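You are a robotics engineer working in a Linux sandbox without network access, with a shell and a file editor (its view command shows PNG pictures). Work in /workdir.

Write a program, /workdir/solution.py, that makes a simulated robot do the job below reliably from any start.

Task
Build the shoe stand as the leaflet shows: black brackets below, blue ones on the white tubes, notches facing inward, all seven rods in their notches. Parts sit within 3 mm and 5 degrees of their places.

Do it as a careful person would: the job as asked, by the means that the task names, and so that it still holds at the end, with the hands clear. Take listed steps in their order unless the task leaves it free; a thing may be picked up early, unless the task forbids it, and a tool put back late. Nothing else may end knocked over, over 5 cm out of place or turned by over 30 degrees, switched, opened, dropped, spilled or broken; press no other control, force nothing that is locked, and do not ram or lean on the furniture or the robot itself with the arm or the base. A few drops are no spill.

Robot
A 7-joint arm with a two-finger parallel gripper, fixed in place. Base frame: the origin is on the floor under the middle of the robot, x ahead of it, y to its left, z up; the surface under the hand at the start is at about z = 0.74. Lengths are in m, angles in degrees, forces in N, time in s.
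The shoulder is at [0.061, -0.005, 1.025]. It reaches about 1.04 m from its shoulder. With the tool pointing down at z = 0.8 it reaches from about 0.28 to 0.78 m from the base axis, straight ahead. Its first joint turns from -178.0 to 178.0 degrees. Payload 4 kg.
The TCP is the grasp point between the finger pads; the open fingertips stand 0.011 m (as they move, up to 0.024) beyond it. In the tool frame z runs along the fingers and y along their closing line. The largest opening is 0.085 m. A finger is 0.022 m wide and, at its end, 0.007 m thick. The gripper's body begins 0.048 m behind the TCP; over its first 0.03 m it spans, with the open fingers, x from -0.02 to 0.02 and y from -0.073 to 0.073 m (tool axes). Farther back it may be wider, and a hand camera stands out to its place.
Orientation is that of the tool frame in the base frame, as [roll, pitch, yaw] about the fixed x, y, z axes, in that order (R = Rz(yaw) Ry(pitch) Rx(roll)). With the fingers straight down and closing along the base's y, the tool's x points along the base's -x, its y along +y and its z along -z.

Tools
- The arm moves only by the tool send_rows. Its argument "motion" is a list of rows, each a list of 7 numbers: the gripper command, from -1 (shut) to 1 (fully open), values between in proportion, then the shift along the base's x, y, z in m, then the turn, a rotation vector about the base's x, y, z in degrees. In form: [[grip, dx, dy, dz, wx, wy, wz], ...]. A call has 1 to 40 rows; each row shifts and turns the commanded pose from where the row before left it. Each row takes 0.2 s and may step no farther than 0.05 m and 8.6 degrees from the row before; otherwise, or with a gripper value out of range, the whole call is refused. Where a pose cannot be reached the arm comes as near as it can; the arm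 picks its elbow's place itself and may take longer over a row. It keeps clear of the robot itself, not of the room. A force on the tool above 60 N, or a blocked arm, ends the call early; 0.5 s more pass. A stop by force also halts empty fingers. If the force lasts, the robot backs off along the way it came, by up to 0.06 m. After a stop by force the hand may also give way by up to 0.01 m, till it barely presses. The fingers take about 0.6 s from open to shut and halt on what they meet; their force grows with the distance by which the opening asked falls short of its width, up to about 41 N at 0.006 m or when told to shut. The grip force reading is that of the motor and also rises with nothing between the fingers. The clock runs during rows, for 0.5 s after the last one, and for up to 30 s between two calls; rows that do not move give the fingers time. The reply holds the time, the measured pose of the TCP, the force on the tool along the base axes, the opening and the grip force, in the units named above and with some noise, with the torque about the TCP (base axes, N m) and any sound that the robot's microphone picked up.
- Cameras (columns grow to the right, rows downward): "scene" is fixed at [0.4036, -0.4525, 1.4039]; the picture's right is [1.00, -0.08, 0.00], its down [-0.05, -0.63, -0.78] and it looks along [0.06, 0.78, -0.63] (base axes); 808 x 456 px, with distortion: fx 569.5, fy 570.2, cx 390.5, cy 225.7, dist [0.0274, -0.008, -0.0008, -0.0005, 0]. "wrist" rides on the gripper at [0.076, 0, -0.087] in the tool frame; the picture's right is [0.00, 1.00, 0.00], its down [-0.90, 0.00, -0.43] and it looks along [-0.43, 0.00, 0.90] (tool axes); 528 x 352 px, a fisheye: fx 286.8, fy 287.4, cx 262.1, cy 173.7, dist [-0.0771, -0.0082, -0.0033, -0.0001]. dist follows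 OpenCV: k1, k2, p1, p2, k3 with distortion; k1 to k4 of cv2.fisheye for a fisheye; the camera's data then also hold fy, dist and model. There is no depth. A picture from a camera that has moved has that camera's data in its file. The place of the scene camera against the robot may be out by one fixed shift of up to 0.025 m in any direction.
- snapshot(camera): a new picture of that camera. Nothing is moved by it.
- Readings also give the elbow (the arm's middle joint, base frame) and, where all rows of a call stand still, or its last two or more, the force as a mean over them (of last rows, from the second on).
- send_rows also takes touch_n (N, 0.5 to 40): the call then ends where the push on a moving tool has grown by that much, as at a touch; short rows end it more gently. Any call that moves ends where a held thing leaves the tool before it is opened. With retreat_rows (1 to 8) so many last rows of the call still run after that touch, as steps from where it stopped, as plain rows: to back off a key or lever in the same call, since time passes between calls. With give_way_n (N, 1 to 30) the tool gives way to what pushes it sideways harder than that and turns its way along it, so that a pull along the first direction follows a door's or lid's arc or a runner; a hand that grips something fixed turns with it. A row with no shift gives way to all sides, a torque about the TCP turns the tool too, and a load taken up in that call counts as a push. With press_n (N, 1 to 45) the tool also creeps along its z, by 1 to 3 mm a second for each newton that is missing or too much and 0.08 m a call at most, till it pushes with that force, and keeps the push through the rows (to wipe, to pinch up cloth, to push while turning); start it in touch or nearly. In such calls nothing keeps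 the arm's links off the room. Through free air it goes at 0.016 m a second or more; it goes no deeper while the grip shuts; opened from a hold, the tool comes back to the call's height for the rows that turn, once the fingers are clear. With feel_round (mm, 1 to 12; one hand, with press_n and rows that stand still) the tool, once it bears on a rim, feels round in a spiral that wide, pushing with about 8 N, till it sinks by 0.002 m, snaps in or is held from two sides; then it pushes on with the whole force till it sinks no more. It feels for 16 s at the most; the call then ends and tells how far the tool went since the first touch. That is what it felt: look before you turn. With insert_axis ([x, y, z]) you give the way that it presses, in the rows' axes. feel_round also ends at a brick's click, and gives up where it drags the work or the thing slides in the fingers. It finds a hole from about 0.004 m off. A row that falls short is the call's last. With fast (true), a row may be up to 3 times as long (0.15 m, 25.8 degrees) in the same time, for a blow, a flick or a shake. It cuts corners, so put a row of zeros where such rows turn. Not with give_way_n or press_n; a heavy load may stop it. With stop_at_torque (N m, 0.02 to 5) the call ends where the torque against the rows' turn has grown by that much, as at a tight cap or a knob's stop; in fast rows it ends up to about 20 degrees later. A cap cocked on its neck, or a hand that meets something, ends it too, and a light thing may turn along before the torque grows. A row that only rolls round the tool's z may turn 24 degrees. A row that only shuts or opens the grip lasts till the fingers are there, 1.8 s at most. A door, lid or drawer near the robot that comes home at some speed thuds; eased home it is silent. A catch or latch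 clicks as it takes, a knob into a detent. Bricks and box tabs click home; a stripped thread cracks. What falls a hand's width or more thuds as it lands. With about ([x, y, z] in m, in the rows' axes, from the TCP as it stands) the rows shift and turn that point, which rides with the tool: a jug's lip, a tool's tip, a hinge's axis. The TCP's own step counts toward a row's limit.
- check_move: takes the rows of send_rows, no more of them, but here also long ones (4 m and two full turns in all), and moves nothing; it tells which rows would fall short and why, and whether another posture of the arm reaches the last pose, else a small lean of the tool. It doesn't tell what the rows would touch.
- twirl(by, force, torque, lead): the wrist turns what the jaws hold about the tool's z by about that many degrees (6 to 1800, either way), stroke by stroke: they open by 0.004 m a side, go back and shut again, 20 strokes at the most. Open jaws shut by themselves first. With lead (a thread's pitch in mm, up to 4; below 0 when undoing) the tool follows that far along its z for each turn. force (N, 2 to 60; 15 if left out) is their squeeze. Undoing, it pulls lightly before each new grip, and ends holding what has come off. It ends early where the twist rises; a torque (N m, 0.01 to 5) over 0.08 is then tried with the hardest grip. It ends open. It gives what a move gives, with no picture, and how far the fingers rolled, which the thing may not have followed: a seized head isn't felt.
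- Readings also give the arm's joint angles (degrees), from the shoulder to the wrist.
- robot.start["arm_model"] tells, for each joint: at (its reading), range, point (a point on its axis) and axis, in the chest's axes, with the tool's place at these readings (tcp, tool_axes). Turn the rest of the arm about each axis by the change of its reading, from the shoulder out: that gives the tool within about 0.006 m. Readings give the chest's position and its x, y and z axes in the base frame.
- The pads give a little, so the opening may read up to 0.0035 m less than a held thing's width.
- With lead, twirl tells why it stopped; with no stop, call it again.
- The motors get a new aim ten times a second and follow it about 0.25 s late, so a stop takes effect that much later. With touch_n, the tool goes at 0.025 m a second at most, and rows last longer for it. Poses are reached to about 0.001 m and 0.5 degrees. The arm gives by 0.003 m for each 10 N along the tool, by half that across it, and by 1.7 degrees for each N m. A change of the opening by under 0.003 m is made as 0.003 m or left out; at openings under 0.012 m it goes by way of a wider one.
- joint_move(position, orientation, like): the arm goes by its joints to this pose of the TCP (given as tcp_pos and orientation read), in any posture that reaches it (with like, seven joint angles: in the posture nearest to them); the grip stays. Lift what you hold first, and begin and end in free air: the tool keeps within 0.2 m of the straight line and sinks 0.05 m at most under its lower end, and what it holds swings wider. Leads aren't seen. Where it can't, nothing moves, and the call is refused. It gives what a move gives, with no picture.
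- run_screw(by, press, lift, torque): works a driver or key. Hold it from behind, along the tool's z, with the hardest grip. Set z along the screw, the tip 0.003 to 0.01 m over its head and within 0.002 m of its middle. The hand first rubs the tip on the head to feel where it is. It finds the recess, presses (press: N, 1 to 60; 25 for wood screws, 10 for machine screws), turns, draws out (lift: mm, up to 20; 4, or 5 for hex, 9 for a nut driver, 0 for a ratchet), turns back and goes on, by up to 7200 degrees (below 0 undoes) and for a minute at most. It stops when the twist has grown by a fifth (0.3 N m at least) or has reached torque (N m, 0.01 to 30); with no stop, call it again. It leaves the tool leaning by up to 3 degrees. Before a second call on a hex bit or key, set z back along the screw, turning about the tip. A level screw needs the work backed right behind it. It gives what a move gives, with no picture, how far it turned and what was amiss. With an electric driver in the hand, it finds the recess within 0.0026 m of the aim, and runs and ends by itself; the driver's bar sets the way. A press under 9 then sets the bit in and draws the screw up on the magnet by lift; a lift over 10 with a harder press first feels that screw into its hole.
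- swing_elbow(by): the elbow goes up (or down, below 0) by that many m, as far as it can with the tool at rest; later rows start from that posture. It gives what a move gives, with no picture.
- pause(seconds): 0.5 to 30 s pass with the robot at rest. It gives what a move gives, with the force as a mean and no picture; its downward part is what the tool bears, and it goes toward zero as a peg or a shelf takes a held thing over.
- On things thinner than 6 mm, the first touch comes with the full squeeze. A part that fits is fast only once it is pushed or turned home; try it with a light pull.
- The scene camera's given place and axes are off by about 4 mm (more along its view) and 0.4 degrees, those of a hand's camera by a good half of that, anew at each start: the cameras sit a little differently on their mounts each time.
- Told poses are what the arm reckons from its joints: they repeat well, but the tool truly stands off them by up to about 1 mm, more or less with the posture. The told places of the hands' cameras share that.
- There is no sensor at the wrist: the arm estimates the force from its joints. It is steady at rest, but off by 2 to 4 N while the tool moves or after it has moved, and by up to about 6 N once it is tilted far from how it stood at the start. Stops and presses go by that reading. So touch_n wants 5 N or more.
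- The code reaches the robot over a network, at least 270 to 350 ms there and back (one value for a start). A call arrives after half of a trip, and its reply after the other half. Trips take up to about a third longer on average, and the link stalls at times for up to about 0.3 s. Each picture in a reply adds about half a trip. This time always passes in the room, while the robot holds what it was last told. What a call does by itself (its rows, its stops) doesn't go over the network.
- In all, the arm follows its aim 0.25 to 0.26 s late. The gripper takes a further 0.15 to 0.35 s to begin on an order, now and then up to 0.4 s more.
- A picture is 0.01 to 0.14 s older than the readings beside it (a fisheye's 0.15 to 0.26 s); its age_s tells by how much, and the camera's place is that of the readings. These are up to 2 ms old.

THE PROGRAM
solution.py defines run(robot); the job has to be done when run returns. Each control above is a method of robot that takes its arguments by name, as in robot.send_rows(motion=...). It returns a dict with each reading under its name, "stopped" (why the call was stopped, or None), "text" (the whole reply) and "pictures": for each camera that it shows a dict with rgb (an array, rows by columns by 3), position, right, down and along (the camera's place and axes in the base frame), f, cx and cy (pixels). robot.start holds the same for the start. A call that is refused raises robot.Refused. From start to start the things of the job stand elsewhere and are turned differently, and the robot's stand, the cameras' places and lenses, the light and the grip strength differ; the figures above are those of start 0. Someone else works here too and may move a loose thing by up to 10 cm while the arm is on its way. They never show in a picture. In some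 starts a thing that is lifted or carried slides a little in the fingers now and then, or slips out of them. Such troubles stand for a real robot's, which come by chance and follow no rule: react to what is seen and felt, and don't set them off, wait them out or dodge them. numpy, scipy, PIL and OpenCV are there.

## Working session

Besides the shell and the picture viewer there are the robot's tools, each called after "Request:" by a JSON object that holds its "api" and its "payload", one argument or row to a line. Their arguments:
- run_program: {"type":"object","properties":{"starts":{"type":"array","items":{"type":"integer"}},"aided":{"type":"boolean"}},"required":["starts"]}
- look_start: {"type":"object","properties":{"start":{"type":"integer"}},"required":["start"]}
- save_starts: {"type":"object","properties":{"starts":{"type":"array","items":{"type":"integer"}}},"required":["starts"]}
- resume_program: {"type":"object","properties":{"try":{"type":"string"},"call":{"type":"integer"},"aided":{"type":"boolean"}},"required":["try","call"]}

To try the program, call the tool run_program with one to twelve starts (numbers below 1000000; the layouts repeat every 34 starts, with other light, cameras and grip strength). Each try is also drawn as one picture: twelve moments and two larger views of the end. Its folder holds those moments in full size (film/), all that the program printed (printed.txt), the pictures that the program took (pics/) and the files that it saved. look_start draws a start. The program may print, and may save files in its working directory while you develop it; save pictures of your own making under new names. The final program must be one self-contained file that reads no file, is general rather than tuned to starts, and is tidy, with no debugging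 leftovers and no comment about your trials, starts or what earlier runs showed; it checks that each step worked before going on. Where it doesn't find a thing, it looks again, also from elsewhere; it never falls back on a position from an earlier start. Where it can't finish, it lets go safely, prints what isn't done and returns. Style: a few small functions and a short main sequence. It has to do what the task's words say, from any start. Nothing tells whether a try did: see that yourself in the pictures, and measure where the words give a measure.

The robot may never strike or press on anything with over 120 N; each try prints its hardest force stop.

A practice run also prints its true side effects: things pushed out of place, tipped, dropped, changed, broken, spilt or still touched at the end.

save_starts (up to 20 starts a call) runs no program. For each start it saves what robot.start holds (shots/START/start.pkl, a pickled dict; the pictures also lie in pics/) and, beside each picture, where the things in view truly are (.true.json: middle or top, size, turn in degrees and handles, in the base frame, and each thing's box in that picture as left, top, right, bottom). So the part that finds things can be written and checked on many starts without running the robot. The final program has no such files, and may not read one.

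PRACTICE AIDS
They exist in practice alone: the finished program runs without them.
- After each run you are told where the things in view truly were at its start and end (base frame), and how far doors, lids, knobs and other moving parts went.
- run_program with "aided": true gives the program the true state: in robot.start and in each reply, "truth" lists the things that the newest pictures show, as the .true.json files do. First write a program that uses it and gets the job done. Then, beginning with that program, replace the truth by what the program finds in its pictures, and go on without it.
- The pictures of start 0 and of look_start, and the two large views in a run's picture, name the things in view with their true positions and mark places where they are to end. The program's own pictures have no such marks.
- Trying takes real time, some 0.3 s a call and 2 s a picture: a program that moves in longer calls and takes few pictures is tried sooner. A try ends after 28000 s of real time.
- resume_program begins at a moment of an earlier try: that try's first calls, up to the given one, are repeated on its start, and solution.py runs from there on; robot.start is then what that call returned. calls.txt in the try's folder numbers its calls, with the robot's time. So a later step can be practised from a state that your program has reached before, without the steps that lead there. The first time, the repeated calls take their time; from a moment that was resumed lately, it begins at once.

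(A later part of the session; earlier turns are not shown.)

View /workdir/v/s0.png

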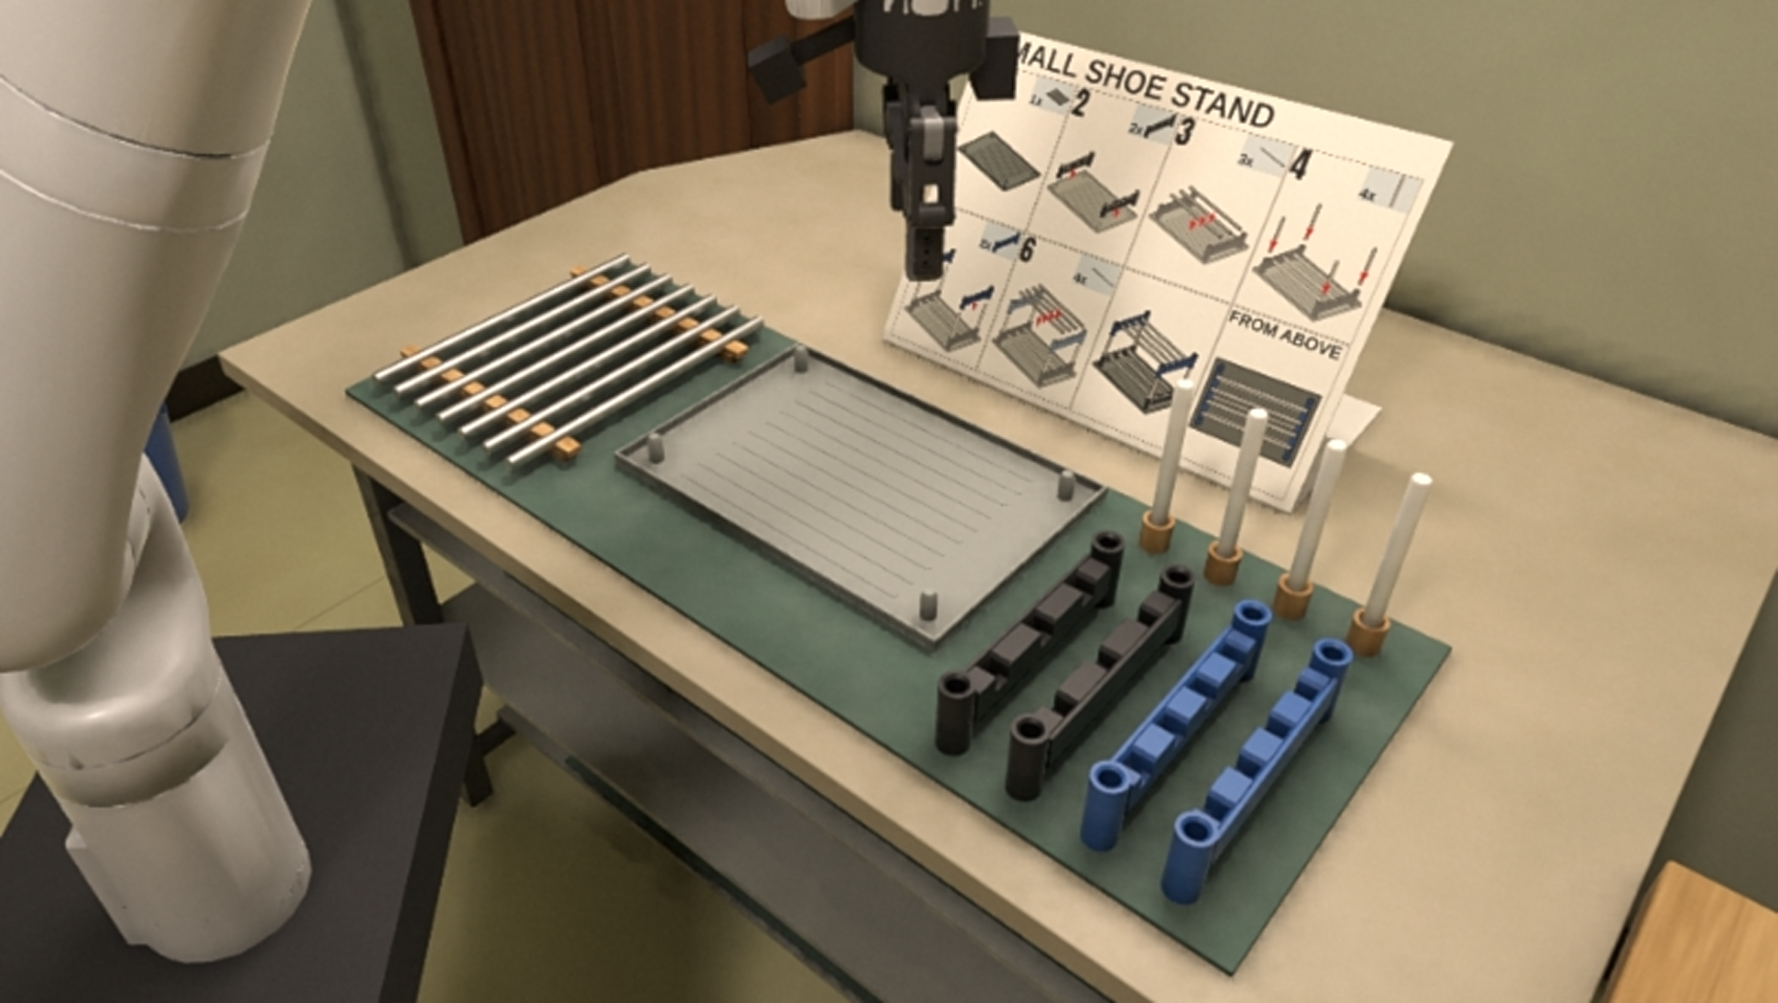

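View /workdir/v/sc0.png

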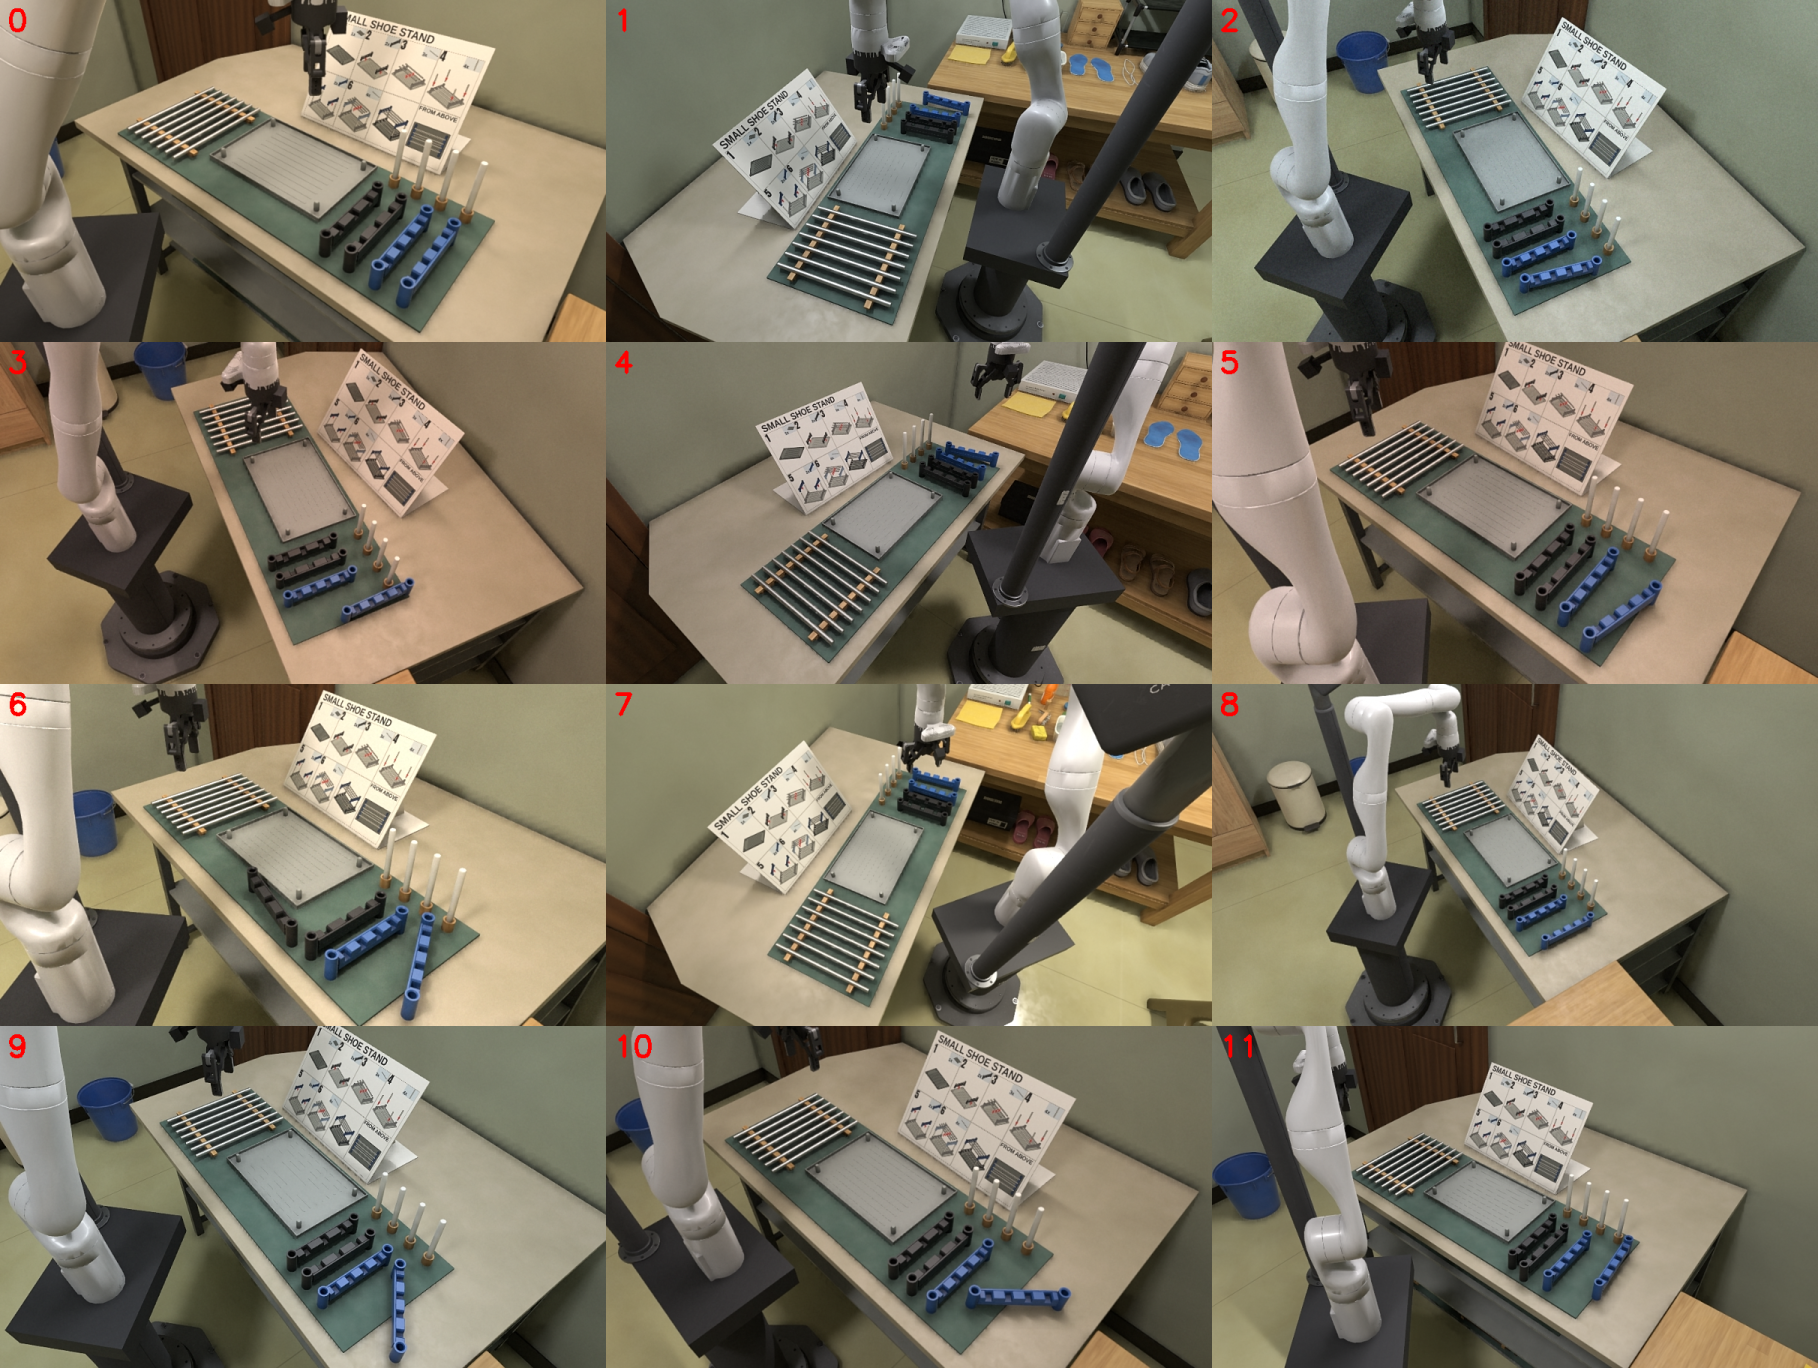

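View /workdir/v/sc1.png

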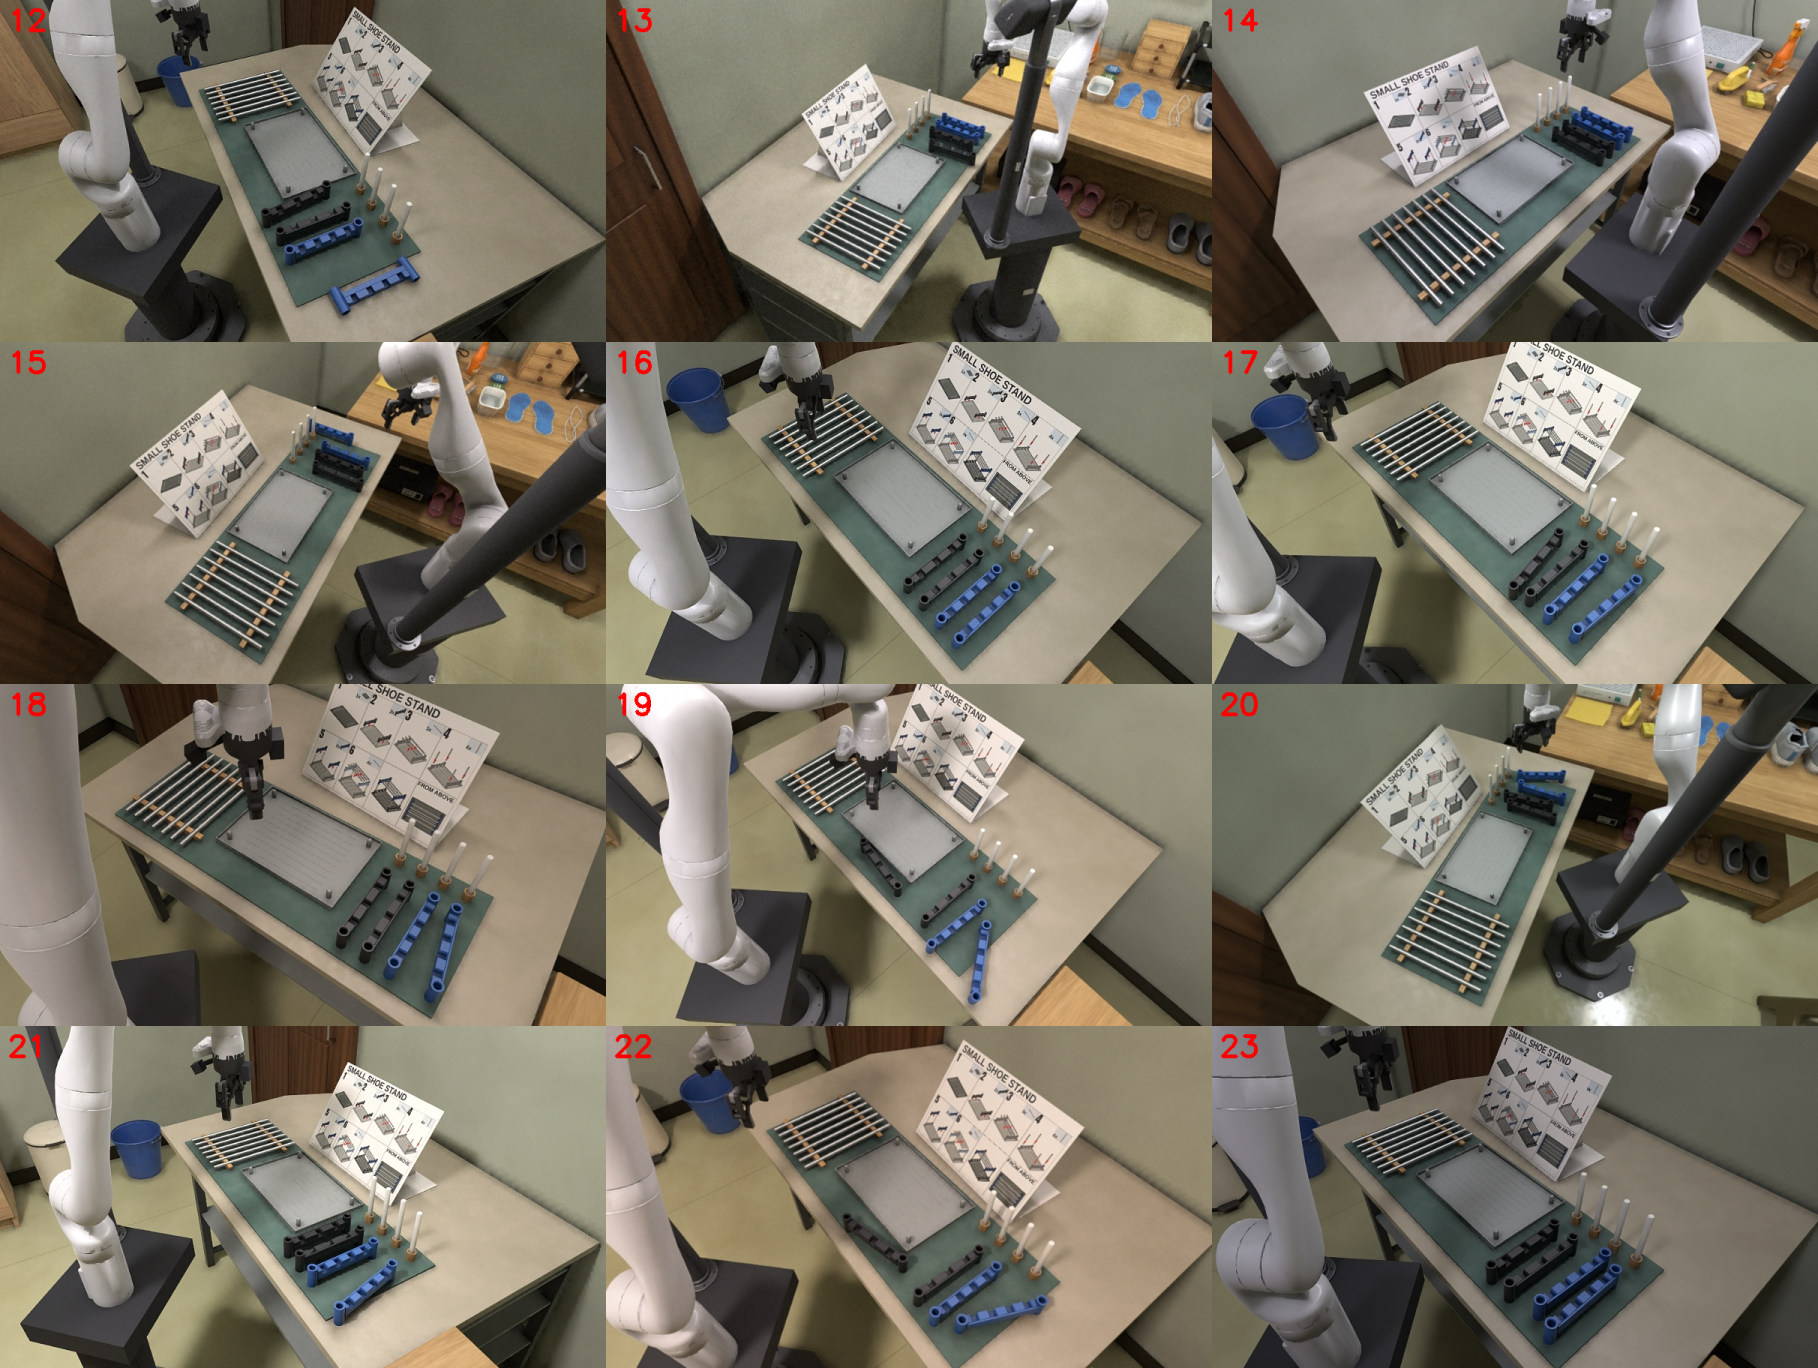

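View /workdir/v/sc2.png

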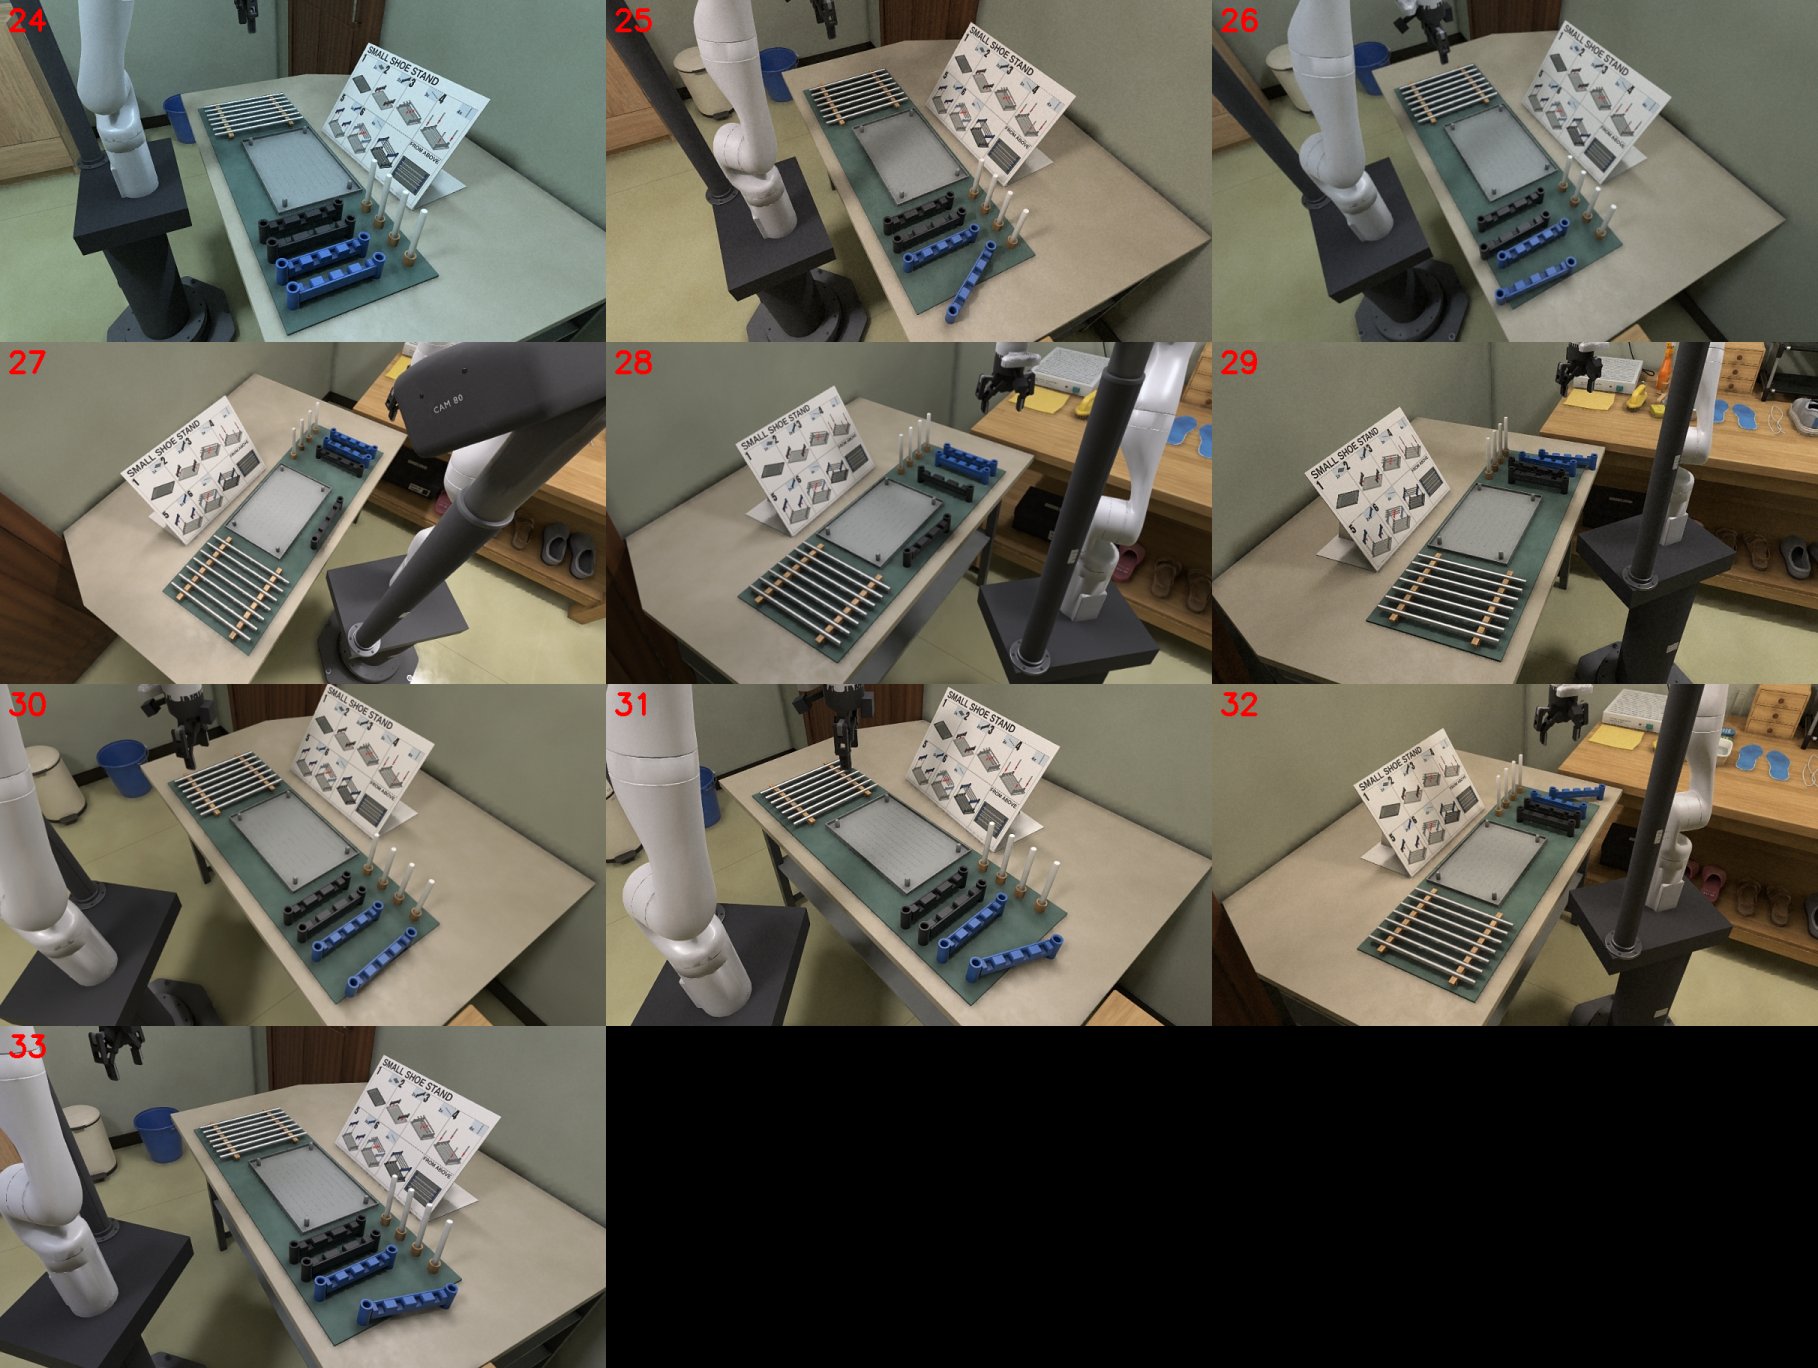

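```bash
cd /workdir; cat > tmp2.py <<'E'
import pickle,json,cv2,numpy as np
for s in range(34):
    t=json.load(open(f'shots/{s}/pics/000_scene.true.json'))['things']
    rods=np.array([x['centre'] for x in t if x['name']=='shelf rod'])
    tubes=np.array([x['centre'] for x in t if x['name']=='upright tube'])
    names=set(x['name'] for x in t)-{'shelf rod','upright tube','lower bracket','upper bracket'}
    y=[x['yaw'] for x in t if x['name']=='upright tube'][0]
    o=rods.mean(0)
    a=tubes[np.argmax(np.linalg.norm(tubes-o,axis=1))]-tubes[np.argmin(np.linalg.norm(tubes-o,axis=1))]; ya=np.arctan2(a[1],a[0])
    R=np.array([[np.cos(ya),np.sin(ya)],[-np.sin(ya),np.cos(ya)]])
    f=lambda p:(np.round(R@(np.array(p[:2])-o[:2])*1000)).astype(int).tolist()
    print(s,'o',o.round(3),'yaw',round(np.degrees(ya),1),y,'robot',f([0,0]),[(x['name'],f(x['centre']),x['yaw'],x['size']) for x in t if x['name'] in names])
    if s<3: print('   rods',[f(p) for p in rods],'tubes',[f(p) for p in tubes])
    print('    ',[(x['name'][0],f(x['centre']),round((x['yaw']-np.degrees(ya)+90)%360-90)) for x in t if 'bracket' in x['name']], f(tubes[0]))
E
python3 tmp2.py
```

```text
0 o [0.211 0.552 0.762] yaw -45.0 -45.0 robot [241, -540] [('base pan', [316, 36], -45.0, [0.34, 0.23, 0.028])]
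   rods [[96, -1], [64, 0], [32, 0], [0, -1], [-32, 0], [-64, 0], [-96, 0]] tubes [[544, 125], [600, 125], [656, 125], [712, 125]]
     [('l', [544, -45], 0), ('l', [600, -45], 180), ('u', [655, -45], 0), ('u', [712, -45], 180)] [544, 125]
1 o [0.44  0.341 0.762] yaw -90.0 -90.0 robot [341, -440] [('base pan', [316, 35], -90.0, [0.34, 0.23, 0.028])]
   rods [[96, 0], [64, 0], [32, 0], [0, 0], [-32, 0], [-64, 0], [-96, 0]] tubes [[544, 125], [600, 125], [656, 125], [712, 125]]
     [('l', [544, -45], 0), ('l', [600, -45], 180), ('u', [656, -45], 0), ('u', [759, -64], 172)] [544, 125]
2 o [0.141 0.623 0.762] yaw -45.0 -45.0 robot [341, -540] [('shoe stand kit board', [316, 0], -45.0, [0.89, 0.33, 0.031])]
   rods [[96, 0], [64, 0], [32, -1], [0, 0], [-32, 0], [-64, -1], [-96, 0]] tubes [[544, 125], [600, 125], [656, 125], [712, 125]]
     [('l', [545, -45], 0), ('l', [600, -45], 180), ('u', [656, -45], 0), ('u', [728, -26], -10)] [544, 125]
3 o [0.211 0.552 0.762] yaw -45.0 -45.0 robot [241, -540] [('shoe stand kit board', [316, 0], -45.0, [0.89, 0.33, 0.031])]
     [('l', [544, -45], 0), ('l', [600, -45], 180), ('u', [655, -45], 0), ('u', [747, 72], 2)] [544, 125]
4 o [0.035 0.658 0.762] yaw -45.2 -45.0 robot [443, -488] []
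     [('l', [544, -43], 0), ('l', [600, -43], 180), ('u', [656, -42], 0), ('u', [737, -46], 14)] [544, 127]
5 o [0.07  0.694 0.762] yaw -44.8 -45.0 robot [439, -542] [('shoe stand kit board', [316, -2], -45.0, [0.89, 0.33, 0.031])]
     [('l', [544, -47], 0), ('l', [599, -48], 180), ('u', [656, -48], 0), ('u', [741, -67], 166)] [545, 122]
6 o [0.105 0.658 0.762] yaw -45.0 -45.0 robot [391, -540] [('shoe stand kit board', [316, 0], -45.0, [0.89, 0.33, 0.031])]
     [('l', [463, -128], 261), ('l', [600, -45], 180), ('u', [655, -45], 0), ('u', [746, -7], 31)] [544, 125]
7 o [0.176 0.517 0.762] yaw -45.0 -45.0 robot [241, -490] [('base pan', [316, 35], -45.0, [0.34, 0.23, 0.028])]
     [('l', [544, -45], 0), ('l', [600, -45], 180), ('u', [656, -45], 0), ('u', [735, -32], 3)] [544, 125]
8 o [0.176 0.588 0.762] yaw -44.8 -45.0 robot [289, -541] [('shoe stand kit board', [316, -1], -45.0, [0.89, 0.33, 0.031])]
     [('l', [544, -47], 0), ('l', [600, -47], 180), ('u', [656, -48], 0), ('u', [760, -16], 179)] [545, 122]
9 o [0.176 0.588 0.762] yaw -44.8 -45.0 robot [289, -541] [('shoe stand kit board', [316, -1], -45.0, [0.89, 0.33, 0.031])]
     [('l', [544, -47], 0), ('l', [600, -47], 180), ('u', [656, -48], 0), ('u', [763, -26], 45)] [545, 122]
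10 o [0.44  0.241 0.762] yaw -90.0 -90.0 robot [241, -440] [('shoe stand kit board', [316, 0], -90.0, [0.89, 0.33, 0.031])]
     [('l', [544, -45], 0), ('l', [600, -45], 180), ('u', [656, -45], 0), ('u', [772, -4], -45)] [544, 125]
11 o [0.141 0.623 0.762] yaw -45.0 -45.0 robot [341, -540] []
     [('l', [545, -45], 0), ('l', [592, -58], 180), ('u', [656, -45], 0), ('u', [758, 10], 5)] [544, 125]
12 o [0.07  0.623 0.762] yaw -45.0 -45.0 robot [391, -490] [('shoe stand kit board', [315, 0], -45.0, [0.89, 0.33, 0.031])]
     [('l', [528, -58], 6), ('l', [600, -45], 180), ('u', [656, -45], 0), ('u', [789, 14], 0)] [544, 125]
13 o [0.07  0.623 0.762] yaw -45.0 -45.0 robot [391, -490] []
     [('l', [526, -86], 4), ('l', [600, -45], 180), ('u', [656, -45], 0), ('u', [712, -45], 180)] [544, 125]
14 o [0.44  0.391 0.762] yaw -90.0 -90.0 robot [391, -440] [('base pan', [316, 35], -90.0, [0.34, 0.23, 0.028])]
     [('l', [544, -45], 0), ('l', [600, -45], 180), ('u', [656, -45], 0), ('u', [712, -45], 180)] [544, 125]
15 o [0.176 0.588 0.762] yaw -44.8 -45.0 robot [289, -541] []
     [('l', [539, -69], 0), ('l', [600, -47], 180), ('u', [656, -48], 0), ('u', [752, 59], 180)] [545, 122]
16 o [0.176 0.588 0.762] yaw -44.8 -45.0 robot [289, -541] [('shoe stand kit board', [316, -1], -45.0, [0.89, 0.33, 0.031])]
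     [('l', [544, -47], 0), ('l', [600, -47], 180), ('u', [656, -48], 0), ('u', [712, -48], 180)] [545, 122]
17 o [0.211 0.623 0.762] yaw -45.0 -45.0 robot [291, -590] [('shoe stand kit board', [316, 0], -45.0, [0.89, 0.33, 0.031])]
     [('l', [550, -61], 8), ('l', [600, -45], 180), ('u', [656, -46], 0), ('u', [732, -35], 175)] [543, 125]
18 o [0.176 0.658 0.762] yaw -45.0 -45.0 robot [341, -590] [('shoe stand kit board', [316, 1], -45.0, [0.89, 0.33, 0.031])]
     [('l', [544, -45], 0), ('l', [601, -45], 180), ('u', [656, -45], 0), ('u', [723, -41], 191)] [544, 125]
19 o [0.176 0.658 0.762] yaw -45.0 -45.0 robot [341, -590] [('shoe stand kit board', [316, 1], -45.0, [0.89, 0.33, 0.031])]
     [('l', [391, -118], 263), ('l', [601, -45], 180), ('u', [666, -83], -4), ('u', [770, -105], 214)] [544, 125]
20 o [0.07  0.623 0.762] yaw -45.0 -45.0 robot [391, -490] [('base pan', [316, 35], -45.0, [0.34, 0.23, 0.028])]
     [('l', [544, -45], 0), ('l', [592, -13], 186), ('u', [656, -45], 0), ('u', [747, -10], 205)] [544, 125]
21 o [0.141 0.694 0.762] yaw -44.8 -45.0 robot [389, -592] [('shoe stand kit board', [316, -2], -45.0, [0.89, 0.33, 0.031])]
     [('l', [544, -47], 0), ('l', [599, -47], 180), ('u', [656, -48], 0), ('u', [757, -56], 12)] [545, 123]
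22 o [0.141 0.694 0.762] yaw -44.8 -45.0 robot [389, -592] [('shoe stand kit board', [316, -2], -45.0, [0.89, 0.33, 0.031])]
     [('l', [424, -135], -77), ('l', [599, -47], 180), ('u', [656, -48], 0), ('u', [737, -21], 157)] [545, 123]
23 o [0.035 0.658 0.762] yaw -45.2 -45.0 robot [443, -488] [('shoe stand kit board', [316, 1], -45.0, [0.89, 0.33, 0.031])]
     [('l', [544, -43], 0), ('l', [600, -43], 180), ('u', [669, -24], 178), ('u', [712, -42], 180)] [544, 127]
24 o [0.44  0.241 0.762] yaw -90.0 -90.0 robot [241, -440] [('shoe stand kit board', [316, 0], -90.0, [0.89, 0.33, 0.031])]
     [('l', [544, -45], 0), ('l', [600, -45], 180), ('u', [656, -45], 0), ('u', [712, -45], 180)] [544, 125]
25 o [0.44  0.391 0.762] yaw -90.0 -90.0 robot [391, -440] [('shoe stand kit board', [316, 0], -90.0, [0.89, 0.33, 0.031])]
     [('l', [544, -45], 0), ('l', [600, -45], 180), ('u', [656, -45], 0), ('u', [755, -25], 29)] [544, 125]
26 o [0.44  0.391 0.762] yaw -90.0 -90.0 robot [391, -440] [('shoe stand kit board', [316, 0], -90.0, [0.89, 0.33, 0.031])]
     [('l', [544, -45], 0), ('l', [614, -73], 181), ('u', [656, -45], 0), ('u', [738, -90], 174)] [544, 125]
27 o [0.176 0.517 0.762] yaw -45.0 -45.0 robot [241, -490] []
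     [('l', [339, -142], 92), ('l', [600, -45], 180), ('u', [656, -45], 0), ('u', [712, -45], 180)] [544, 125]
28 o [0.211 0.623 0.762] yaw -45.0 -45.0 robot [291, -590] []
     [('l', [544, -46], 0), ('l', [293, -137], 264), ('u', [656, -46], 0), ('u', [712, -45], 180)] [543, 125]
29 o [0.07  0.623 0.762] yaw -45.0 -45.0 robot [391, -490] []
     [('l', [544, -45], 0), ('l', [599, -22], 174), ('u', [656, -45], 0), ('u', [714, -102], 13)] [544, 125]
30 o [0.176 0.658 0.762] yaw -45.0 -45.0 robot [341, -590] [('shoe stand kit board', [316, 1], -45.0, [0.89, 0.33, 0.031])]
     [('l', [544, -45], 0), ('l', [601, -45], 180), ('u', [656, -45], 0), ('u', [754, -34], 3)] [544, 125]
31 o [0.105 0.658 0.762] yaw -45.0 -45.0 robot [391, -540] [('shoe stand kit board', [316, 0], -45.0, [0.89, 0.33, 0.031])]
     [('l', [544, -45], 0), ('l', [600, -45], 180), ('u', [655, -45], 0), ('u', [759, -39], -23)] [544, 125]
32 o [0.105 0.588 0.762] yaw -44.8 -45.0 robot [339, -491] [('base pan', [316, 34], -45.0, [0.34, 0.23, 0.028])]
     [('l', [544, -47], 0), ('l', [600, -47], 180), ('u', [655, -48], 0), ('u', [757, -79], 36)] [544, 122]
33 o [0.141 0.694 0.762] yaw -44.8 -45.0 robot [389, -592] []
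     [('l', [544, -47], 0), ('l', [599, -47], 180), ('u', [656, -48], 0), ('u', [766, -3], -14)] [545, 123]
```

```bash
cd /workdir; cat > tmp3.py <<'E'
import pickle,json,cv2,numpy as np
for s in range(34):
    t=json.load(open(f'shots/{s}/pics/000_scene.true.json'))['things']
    for x in t:
        if 'bracket' in x['name'] and (x['tilt']!=0 or abs(x['centre'][2]-0.774)>0.0005): print(s,x)
    for x in t:
        if set(x)-{'name','centre','size','yaw','tilt','foot_top_z','box'}: print(s,x)
    d=pickle.load(open(f'shots/{s}/start.pkl','rb'))
    p=d['pictures']
    print(s,p['scene']['rgb'].shape,p['scene']['f'],p['wrist']['rgb'].shape,p['wrist']['f'],p['wrist']['model'],p['wrist']['dist'],(p['wrist']['position']-d['tcp_pos']).round(4),p['wrist']['along'],d['arm_model']['point'][0],d['chest position'])
E
python3 tmp3.py
```

```text
0 (456, 808, 3) 569.5 (352, 528, 3) 286.8 fisheye [-0.0771 -0.0082 -0.0033 -0.0001] [-0.0754  0.      0.0871] [ 0.4297  0.0012 -0.903 ] [0.06, 0.0, -0.1284] [0.0001, 0.0, 1.0249]
1 (456, 808, 3) 419.6 (352, 528, 3) 286.8 fisheye [-0.0771 -0.0082 -0.0033 -0.0001] [-0.0759 -0.0003  0.0868] [ 4.308e-01  1.000e-04 -9.024e-01] [0.06, 0.0, -0.1284] [-0.0002, 0.0, 1.0248]
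2 (456, 808, 3) 620.6 (352, 528, 3) 286.8 fisheye [-0.0771 -0.0082 -0.0033 -0.0001] [-0.076  -0.0002  0.0868] [ 4.319e-01  5.000e-04 -9.019e-01] [0.06, 0.0, -0.1284] [0.0001, -0.0, 1.0248]
3 (456, 808, 3) 620.6 (352, 528, 3) 286.8 fisheye [-0.0771 -0.0082 -0.0033 -0.0001] [-0.0762  0.0003  0.0869] [ 0.4334  0.0014 -0.9012] [0.06, 0.0, -0.1284] [0.0001, 0.0, 1.0249]
4 (456, 808, 3) 424.6 (352, 528, 3) 286.8 fisheye [-0.0771 -0.0082 -0.0033 -0.0001] [-0.0759 -0.0002  0.0872] [ 4.298e-01  2.000e-04 -9.029e-01] [0.06, 0.0, -0.1284] [0.0001, -0.0, 1.0249]
5 (456, 808, 3) 545.6 (352, 528, 3) 286.8 fisheye [-0.0771 -0.0082 -0.0033 -0.0001] [-0.0758 -0.0001  0.0869] [ 4.299e-01  3.000e-04 -9.029e-01] [0.06, 0.0, -0.1284] [-0.0001, 0.0001, 1.0249]
6 {'name': 'upper bracket', 'centre': [0.628, 0.126, 0.771], 'size': [0.024, 0.202, 0.056], 'yaw': -14.0, 'tilt': 2, 'foot_top_z': [0.74, 0.803], 'box': [534, 304, 581, 450]}
6 (456, 808, 3) 601.3 (352, 528, 3) 286.8 fisheye [-0.0771 -0.0082 -0.0033 -0.0001] [-0.0752  0.0002  0.0869] [ 0.4305 -0.0016 -0.9026] [0.06, 0.0, -0.1284] [-0.0001, 0.0, 1.0249]
7 (456, 808, 3) 391.3 (352, 528, 3) 286.8 fisheye [-0.0771 -0.0082 -0.0033 -0.0001] [-0.0758  0.      0.0868] [ 4.316e-01  1.000e-04 -9.021e-01] [0.06, 0.0, -0.1284] [0.0001, -0.0, 1.0248]
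8 (456, 808, 3) 620.6 (352, 528, 3) 286.8 fisheye [-0.0771 -0.0082 -0.0033 -0.0001] [-0.0757  0.0005  0.0871] [ 0.4291 -0.0021 -0.9033] [0.06, 0.0, -0.1284] [-0.0, 0.0, 1.0248]
9 {'name': 'upper bracket', 'centre': [0.699, 0.032, 0.771], 'size': [0.024, 0.202, 0.056], 'yaw': 0.0, 'tilt': 2, 'foot_top_z': [0.74, 0.803], 'box': [518, 310, 543, 450]}
9 (456, 808, 3) 556.7 (352, 528, 3) 286.8 fisheye [-0.0771 -0.0082 -0.0033 -0.0001] [-0.0755  0.      0.0869] [ 4.305e-01  3.000e-04 -9.026e-01] [0.06, 0.0, -0.1284] [0.0001, 0.0001, 1.0248]
10 {'name': 'upper bracket', 'centre': [0.436, -0.531, 0.771], 'size': [0.024, 0.202, 0.056], 'yaw': -135.0, 'tilt': 2, 'foot_top_z': [0.74, 0.803], 'box': [479, 345, 620, 380]}
10 (456, 808, 3) 582.6 (352, 528, 3) 286.8 fisheye [-0.0771 -0.0082 -0.0033 -0.0001] [-0.0752  0.      0.0872] [ 4.308e-01 -4.000e-04 -9.024e-01] [0.06, 0.0, -0.1284] [-0.0, -0.0, 1.025]
11 (456, 808, 3) 620.6 (352, 528, 3) 286.8 fisheye [-0.0771 -0.0082 -0.0033 -0.0001] [-0.0755  0.0002  0.0872] [ 4.305e-01 -9.000e-04 -9.026e-01] [0.06, 0.0, -0.1284] [-0.0001, -0.0001, 1.0247]
12 {'name': 'upper bracket', 'centre': [0.638, 0.075, 0.752], 'size': [0.024, 0.202, 0.056], 'yaw': -45.0, 'tilt': 90, 'foot_top_z': [0.74, 0.764], 'box': [438, 341, 561, 421]}
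12 (456, 808, 3) 470.7 (352, 528, 3) 286.8 fisheye [-0.0771 -0.0082 -0.0033 -0.0001] [-0.0759  0.      0.0873] [ 4.302e-01 -8.000e-04 -9.028e-01] [0.06, 0.0, -0.1284] [-0.0001, 0.0001, 1.0247]
13 (456, 808, 3) 620.6 (352, 528, 3) 286.8 fisheye [-0.0771 -0.0082 -0.0033 -0.0001] [-0.0756 -0.0003  0.0868] [ 0.4296  0.0014 -0.903 ] [0.06, 0.0, -0.1284] [-0.0001, -0.0001, 1.025]
14 (456, 808, 3) 448.7 (352, 528, 3) 286.8 fisheye [-0.0771 -0.0082 -0.0033 -0.0001] [-0.0758  0.0001  0.0871] [ 0.4305 -0.0012 -0.9026] [0.06, 0.0, -0.1284] [-0.0001, 0.0001, 1.0248]
15 (456, 808, 3) 406.5 (352, 528, 3) 286.8 fisheye [-0.0771 -0.0082 -0.0033 -0.0001] [-0.0757  0.0003  0.0869] [ 0.4301 -0.001  -0.9028] [0.06, 0.0, -0.1284] [-0.0001, 0.0001, 1.0249]
16 (456, 808, 3) 498.0 (352, 528, 3) 286.8 fisheye [-0.0771 -0.0082 -0.0033 -0.0001] [-0.0759  0.0001  0.087 ] [ 4.304e-01  7.000e-04 -9.026e-01] [0.06, 0.0, -0.1284] [0.0001, 0.0002, 1.0246]
17 (456, 808, 3) 519.3 (352, 528, 3) 286.8 fisheye [-0.0771 -0.0082 -0.0033 -0.0001] [-0.0759 -0.0003  0.087 ] [ 0.43    0.0017 -0.9029] [0.06, 0.0, -0.1284] [0.0001, 0.0, 1.0248]
18 (456, 808, 3) 579.9 (352, 528, 3) 286.8 fisheye [-0.0771 -0.0082 -0.0033 -0.0001] [-0.0754  0.0001  0.087 ] [ 0.429  -0.002  -0.9034] [0.06, 0.0, -0.1284] [-0.0001, 0.0001, 1.0248]
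19 {'name': 'upper bracket', 'centre': [0.646, 0.04, 0.771], 'size': [0.024, 0.202, 0.056], 'yaw': 169.0, 'tilt': 2, 'foot_top_z': [0.74, 0.803], 'box': [482, 315, 514, 428]}
19 (456, 808, 3) 479.4 (352, 528, 3) 286.8 fisheye [-0.0771 -0.0082 -0.0033 -0.0001] [-0.0757 -0.0001  0.0868] [ 0.4317  0.0012 -0.902 ] [0.06, 0.0, -0.1284] [-0.0002, -0.0, 1.0248]
20 {'name': 'upper bracket', 'centre': [0.591, 0.088, 0.771], 'size': [0.024, 0.202, 0.056], 'yaw': 160.0, 'tilt': 2, 'foot_top_z': [0.74, 0.803], 'box': [406, 113, 473, 133]}
20 (456, 808, 3) 396.0 (352, 528, 3) 286.8 fisheye [-0.0771 -0.0082 -0.0033 -0.0001] [-0.0761 -0.0002  0.0868] [ 4.312e-01  8.000e-04 -9.023e-01] [0.06, 0.0, -0.1284] [-0.0001, 0.0, 1.0247]
21 {'name': 'upper bracket', 'centre': [0.639, 0.121, 0.771], 'size': [0.024, 0.202, 0.056], 'yaw': -33.0, 'tilt': 2, 'foot_top_z': [0.74, 0.803], 'box': [444, 310, 530, 400]}
21 (456, 808, 3) 620.6 (352, 528, 3) 286.8 fisheye [-0.0771 -0.0082 -0.0033 -0.0001] [-0.0753 -0.0003  0.087 ] [ 0.4306  0.002  -0.9025] [0.06, 0.0, -0.1284] [0.0001, -0.0002, 1.0249]
22 (456, 808, 3) 540.2 (352, 528, 3) 286.8 fisheye [-0.0771 -0.0082 -0.0033 -0.0001] [-0.0755  0.0002  0.0871] [ 4.310e-01 -4.000e-04 -9.024e-01] [0.06, 0.0, -0.1284] [0.0, 0.0, 1.025]
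23 (456, 808, 3) 518.5 (352, 528, 3) 286.8 fisheye [-0.0771 -0.0082 -0.0033 -0.0001] [-0.0761 -0.0001  0.0871] [ 0.4293 -0.0024 -0.9031] [0.06, 0.0, -0.1284] [-0.0002, -0.0002, 1.025]
24 (456, 808, 3) 470.2 (352, 528, 3) 286.8 fisheye [-0.0771 -0.0082 -0.0033 -0.0001] [-0.0754  0.0001  0.0872] [ 4.293e-01  8.000e-04 -9.032e-01] [0.06, 0.0, -0.1284] [0.0, -0.0001, 1.0248]
25 {'name': 'upper bracket', 'centre': [0.415, -0.364, 0.771], 'size': [0.024, 0.202, 0.056], 'yaw': -61.0, 'tilt': 2, 'foot_top_z': [0.74, 0.803], 'box': [452, 320, 521, 433]}
25 (456, 808, 3) 481.1 (352, 528, 3) 286.8 fisheye [-0.0771 -0.0082 -0.0033 -0.0001] [-0.0753 -0.0001  0.0871] [ 0.4296 -0.0011 -0.903 ] [0.06, 0.0, -0.1284] [0.0001, 0.0001, 1.0248]
26 {'name': 'upper bracket', 'centre': [0.35, -0.347, 0.771], 'size': [0.024, 0.202, 0.056], 'yaw': 84.0, 'tilt': 2, 'foot_top_z': [0.74, 0.803], 'box': [376, 342, 486, 408]}
26 (456, 808, 3) 443.6 (352, 528, 3) 286.8 fisheye [-0.0771 -0.0082 -0.0033 -0.0001] [-0.0754 -0.0005  0.087 ] [ 0.4296  0.0012 -0.9031] [0.06, 0.0, -0.1284] [-0.0001, 0.0, 1.0248]
27 (456, 808, 3) 415.0 (352, 528, 3) 286.8 fisheye [-0.0771 -0.0082 -0.0033 -0.0001] [-0.0755  0.      0.0871] [ 4.281e-01  7.000e-04 -9.038e-01] [0.06, 0.0, -0.1284] [0.0001, 0.0, 1.025]
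28 (456, 808, 3) 615.5 (352, 528, 3) 286.8 fisheye [-0.0771 -0.0082 -0.0033 -0.0001] [-0.0759 -0.0003  0.0872] [ 4.285e-01 -6.000e-04 -9.036e-01] [0.06, 0.0, -0.1284] [0.0, 0.0, 1.0249]
29 {'name': 'upper bracket', 'centre': [0.503, 0.046, 0.771], 'size': [0.024, 0.202, 0.056], 'yaw': -32.0, 'tilt': 2, 'foot_top_z': [0.74, 0.803], 'box': [435, 142, 515, 172]}
29 (456, 808, 3) 620.6 (352, 528, 3) 286.8 fisheye [-0.0771 -0.0082 -0.0033 -0.0001] [-0.076  -0.0004  0.0868] [ 4.322e-01  4.000e-04 -9.018e-01] [0.06, 0.0, -0.1284] [-0.0, -0.0, 1.0248]
30 (456, 808, 3) 480.9 (352, 528, 3) 286.8 fisheye [-0.0771 -0.0082 -0.0033 -0.0001] [-0.0761  0.0001  0.0871] [ 4.297e-01  5.000e-04 -9.030e-01] [0.06, 0.0, -0.1284] [0.0001, 0.0001, 1.0247]
31 {'name': 'upper bracket', 'centre': [0.615, 0.094, 0.771], 'size': [0.024, 0.202, 0.056], 'yaw': -68.0, 'tilt': 2, 'foot_top_z': [0.74, 0.803], 'box': [479, 333, 610, 400]}
31 (456, 808, 3) 536.0 (352, 528, 3) 286.8 fisheye [-0.0771 -0.0082 -0.0033 -0.0001] [-0.0756  0.0003  0.0869] [ 0.4316 -0.0011 -0.9021] [0.06, 0.0, -0.1284] [0.0, 0.0003, 1.0248]
32 {'name': 'upper bracket', 'centre': [0.587, -0.002, 0.771], 'size': [0.024, 0.202, 0.056], 'yaw': -9.0, 'tilt': 2, 'foot_top_z': [0.74, 0.803], 'box': [448, 133, 525, 156]}
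32 (456, 808, 3) 616.6 (352, 528, 3) 286.8 fisheye [-0.0771 -0.0082 -0.0033 -0.0001] [-0.0753 -0.0006  0.0876] [ 0.4274  0.0034 -0.9041] [0.06, 0.0, -0.1284] [-0.0, -0.0001, 1.0248]
33 {'name': 'upper bracket', 'centre': [0.683, 0.152, 0.771], 'size': [0.024, 0.202, 0.056], 'yaw': -59.0, 'tilt': 2, 'foot_top_z': [0.74, 0.803], 'box': [475, 342, 611, 400]}
33 (456, 808, 3) 522.7 (352, 528, 3) 286.8 fisheye [-0.0771 -0.0082 -0.0033 -0.0001] [-0.0758  0.0002  0.0869] [ 0.4299 -0.0019 -0.9029] [0.06, 0.0, -0.1284] [0.0001, 0.0001, 1.0247]
```

Request:
{"api": "look_start", "payload": {
  "start": 12
}}

```text
time_s: 0.0
tcp_pos: [-0.0067, 0.4658, 0.9826]
orientation: [180.0, 0.0, -180.0]
ft_force: [0.0, 0.0, 0.0]
wrist_torque: [0.0, 0.0, 0.0]
width: 0.0852
grasp_force: 0.1
joint angles: [96.1, 25.1, -2.8, 86.2, 1.3, 68.8, 80.9]
elbow: [0.0471, 0.1781, 1.4061]
chest position: [-0.0001, 0.0001, 1.0247]
chest axes: [[1.0, 0.0, 0.0], [0.0, 1.0, 0.0], [0.0, 0.0, 1.0]]
pictures: runs/003_start12/pics/000_scene.png, runs/003_start12/pics/000_wrist.png
```

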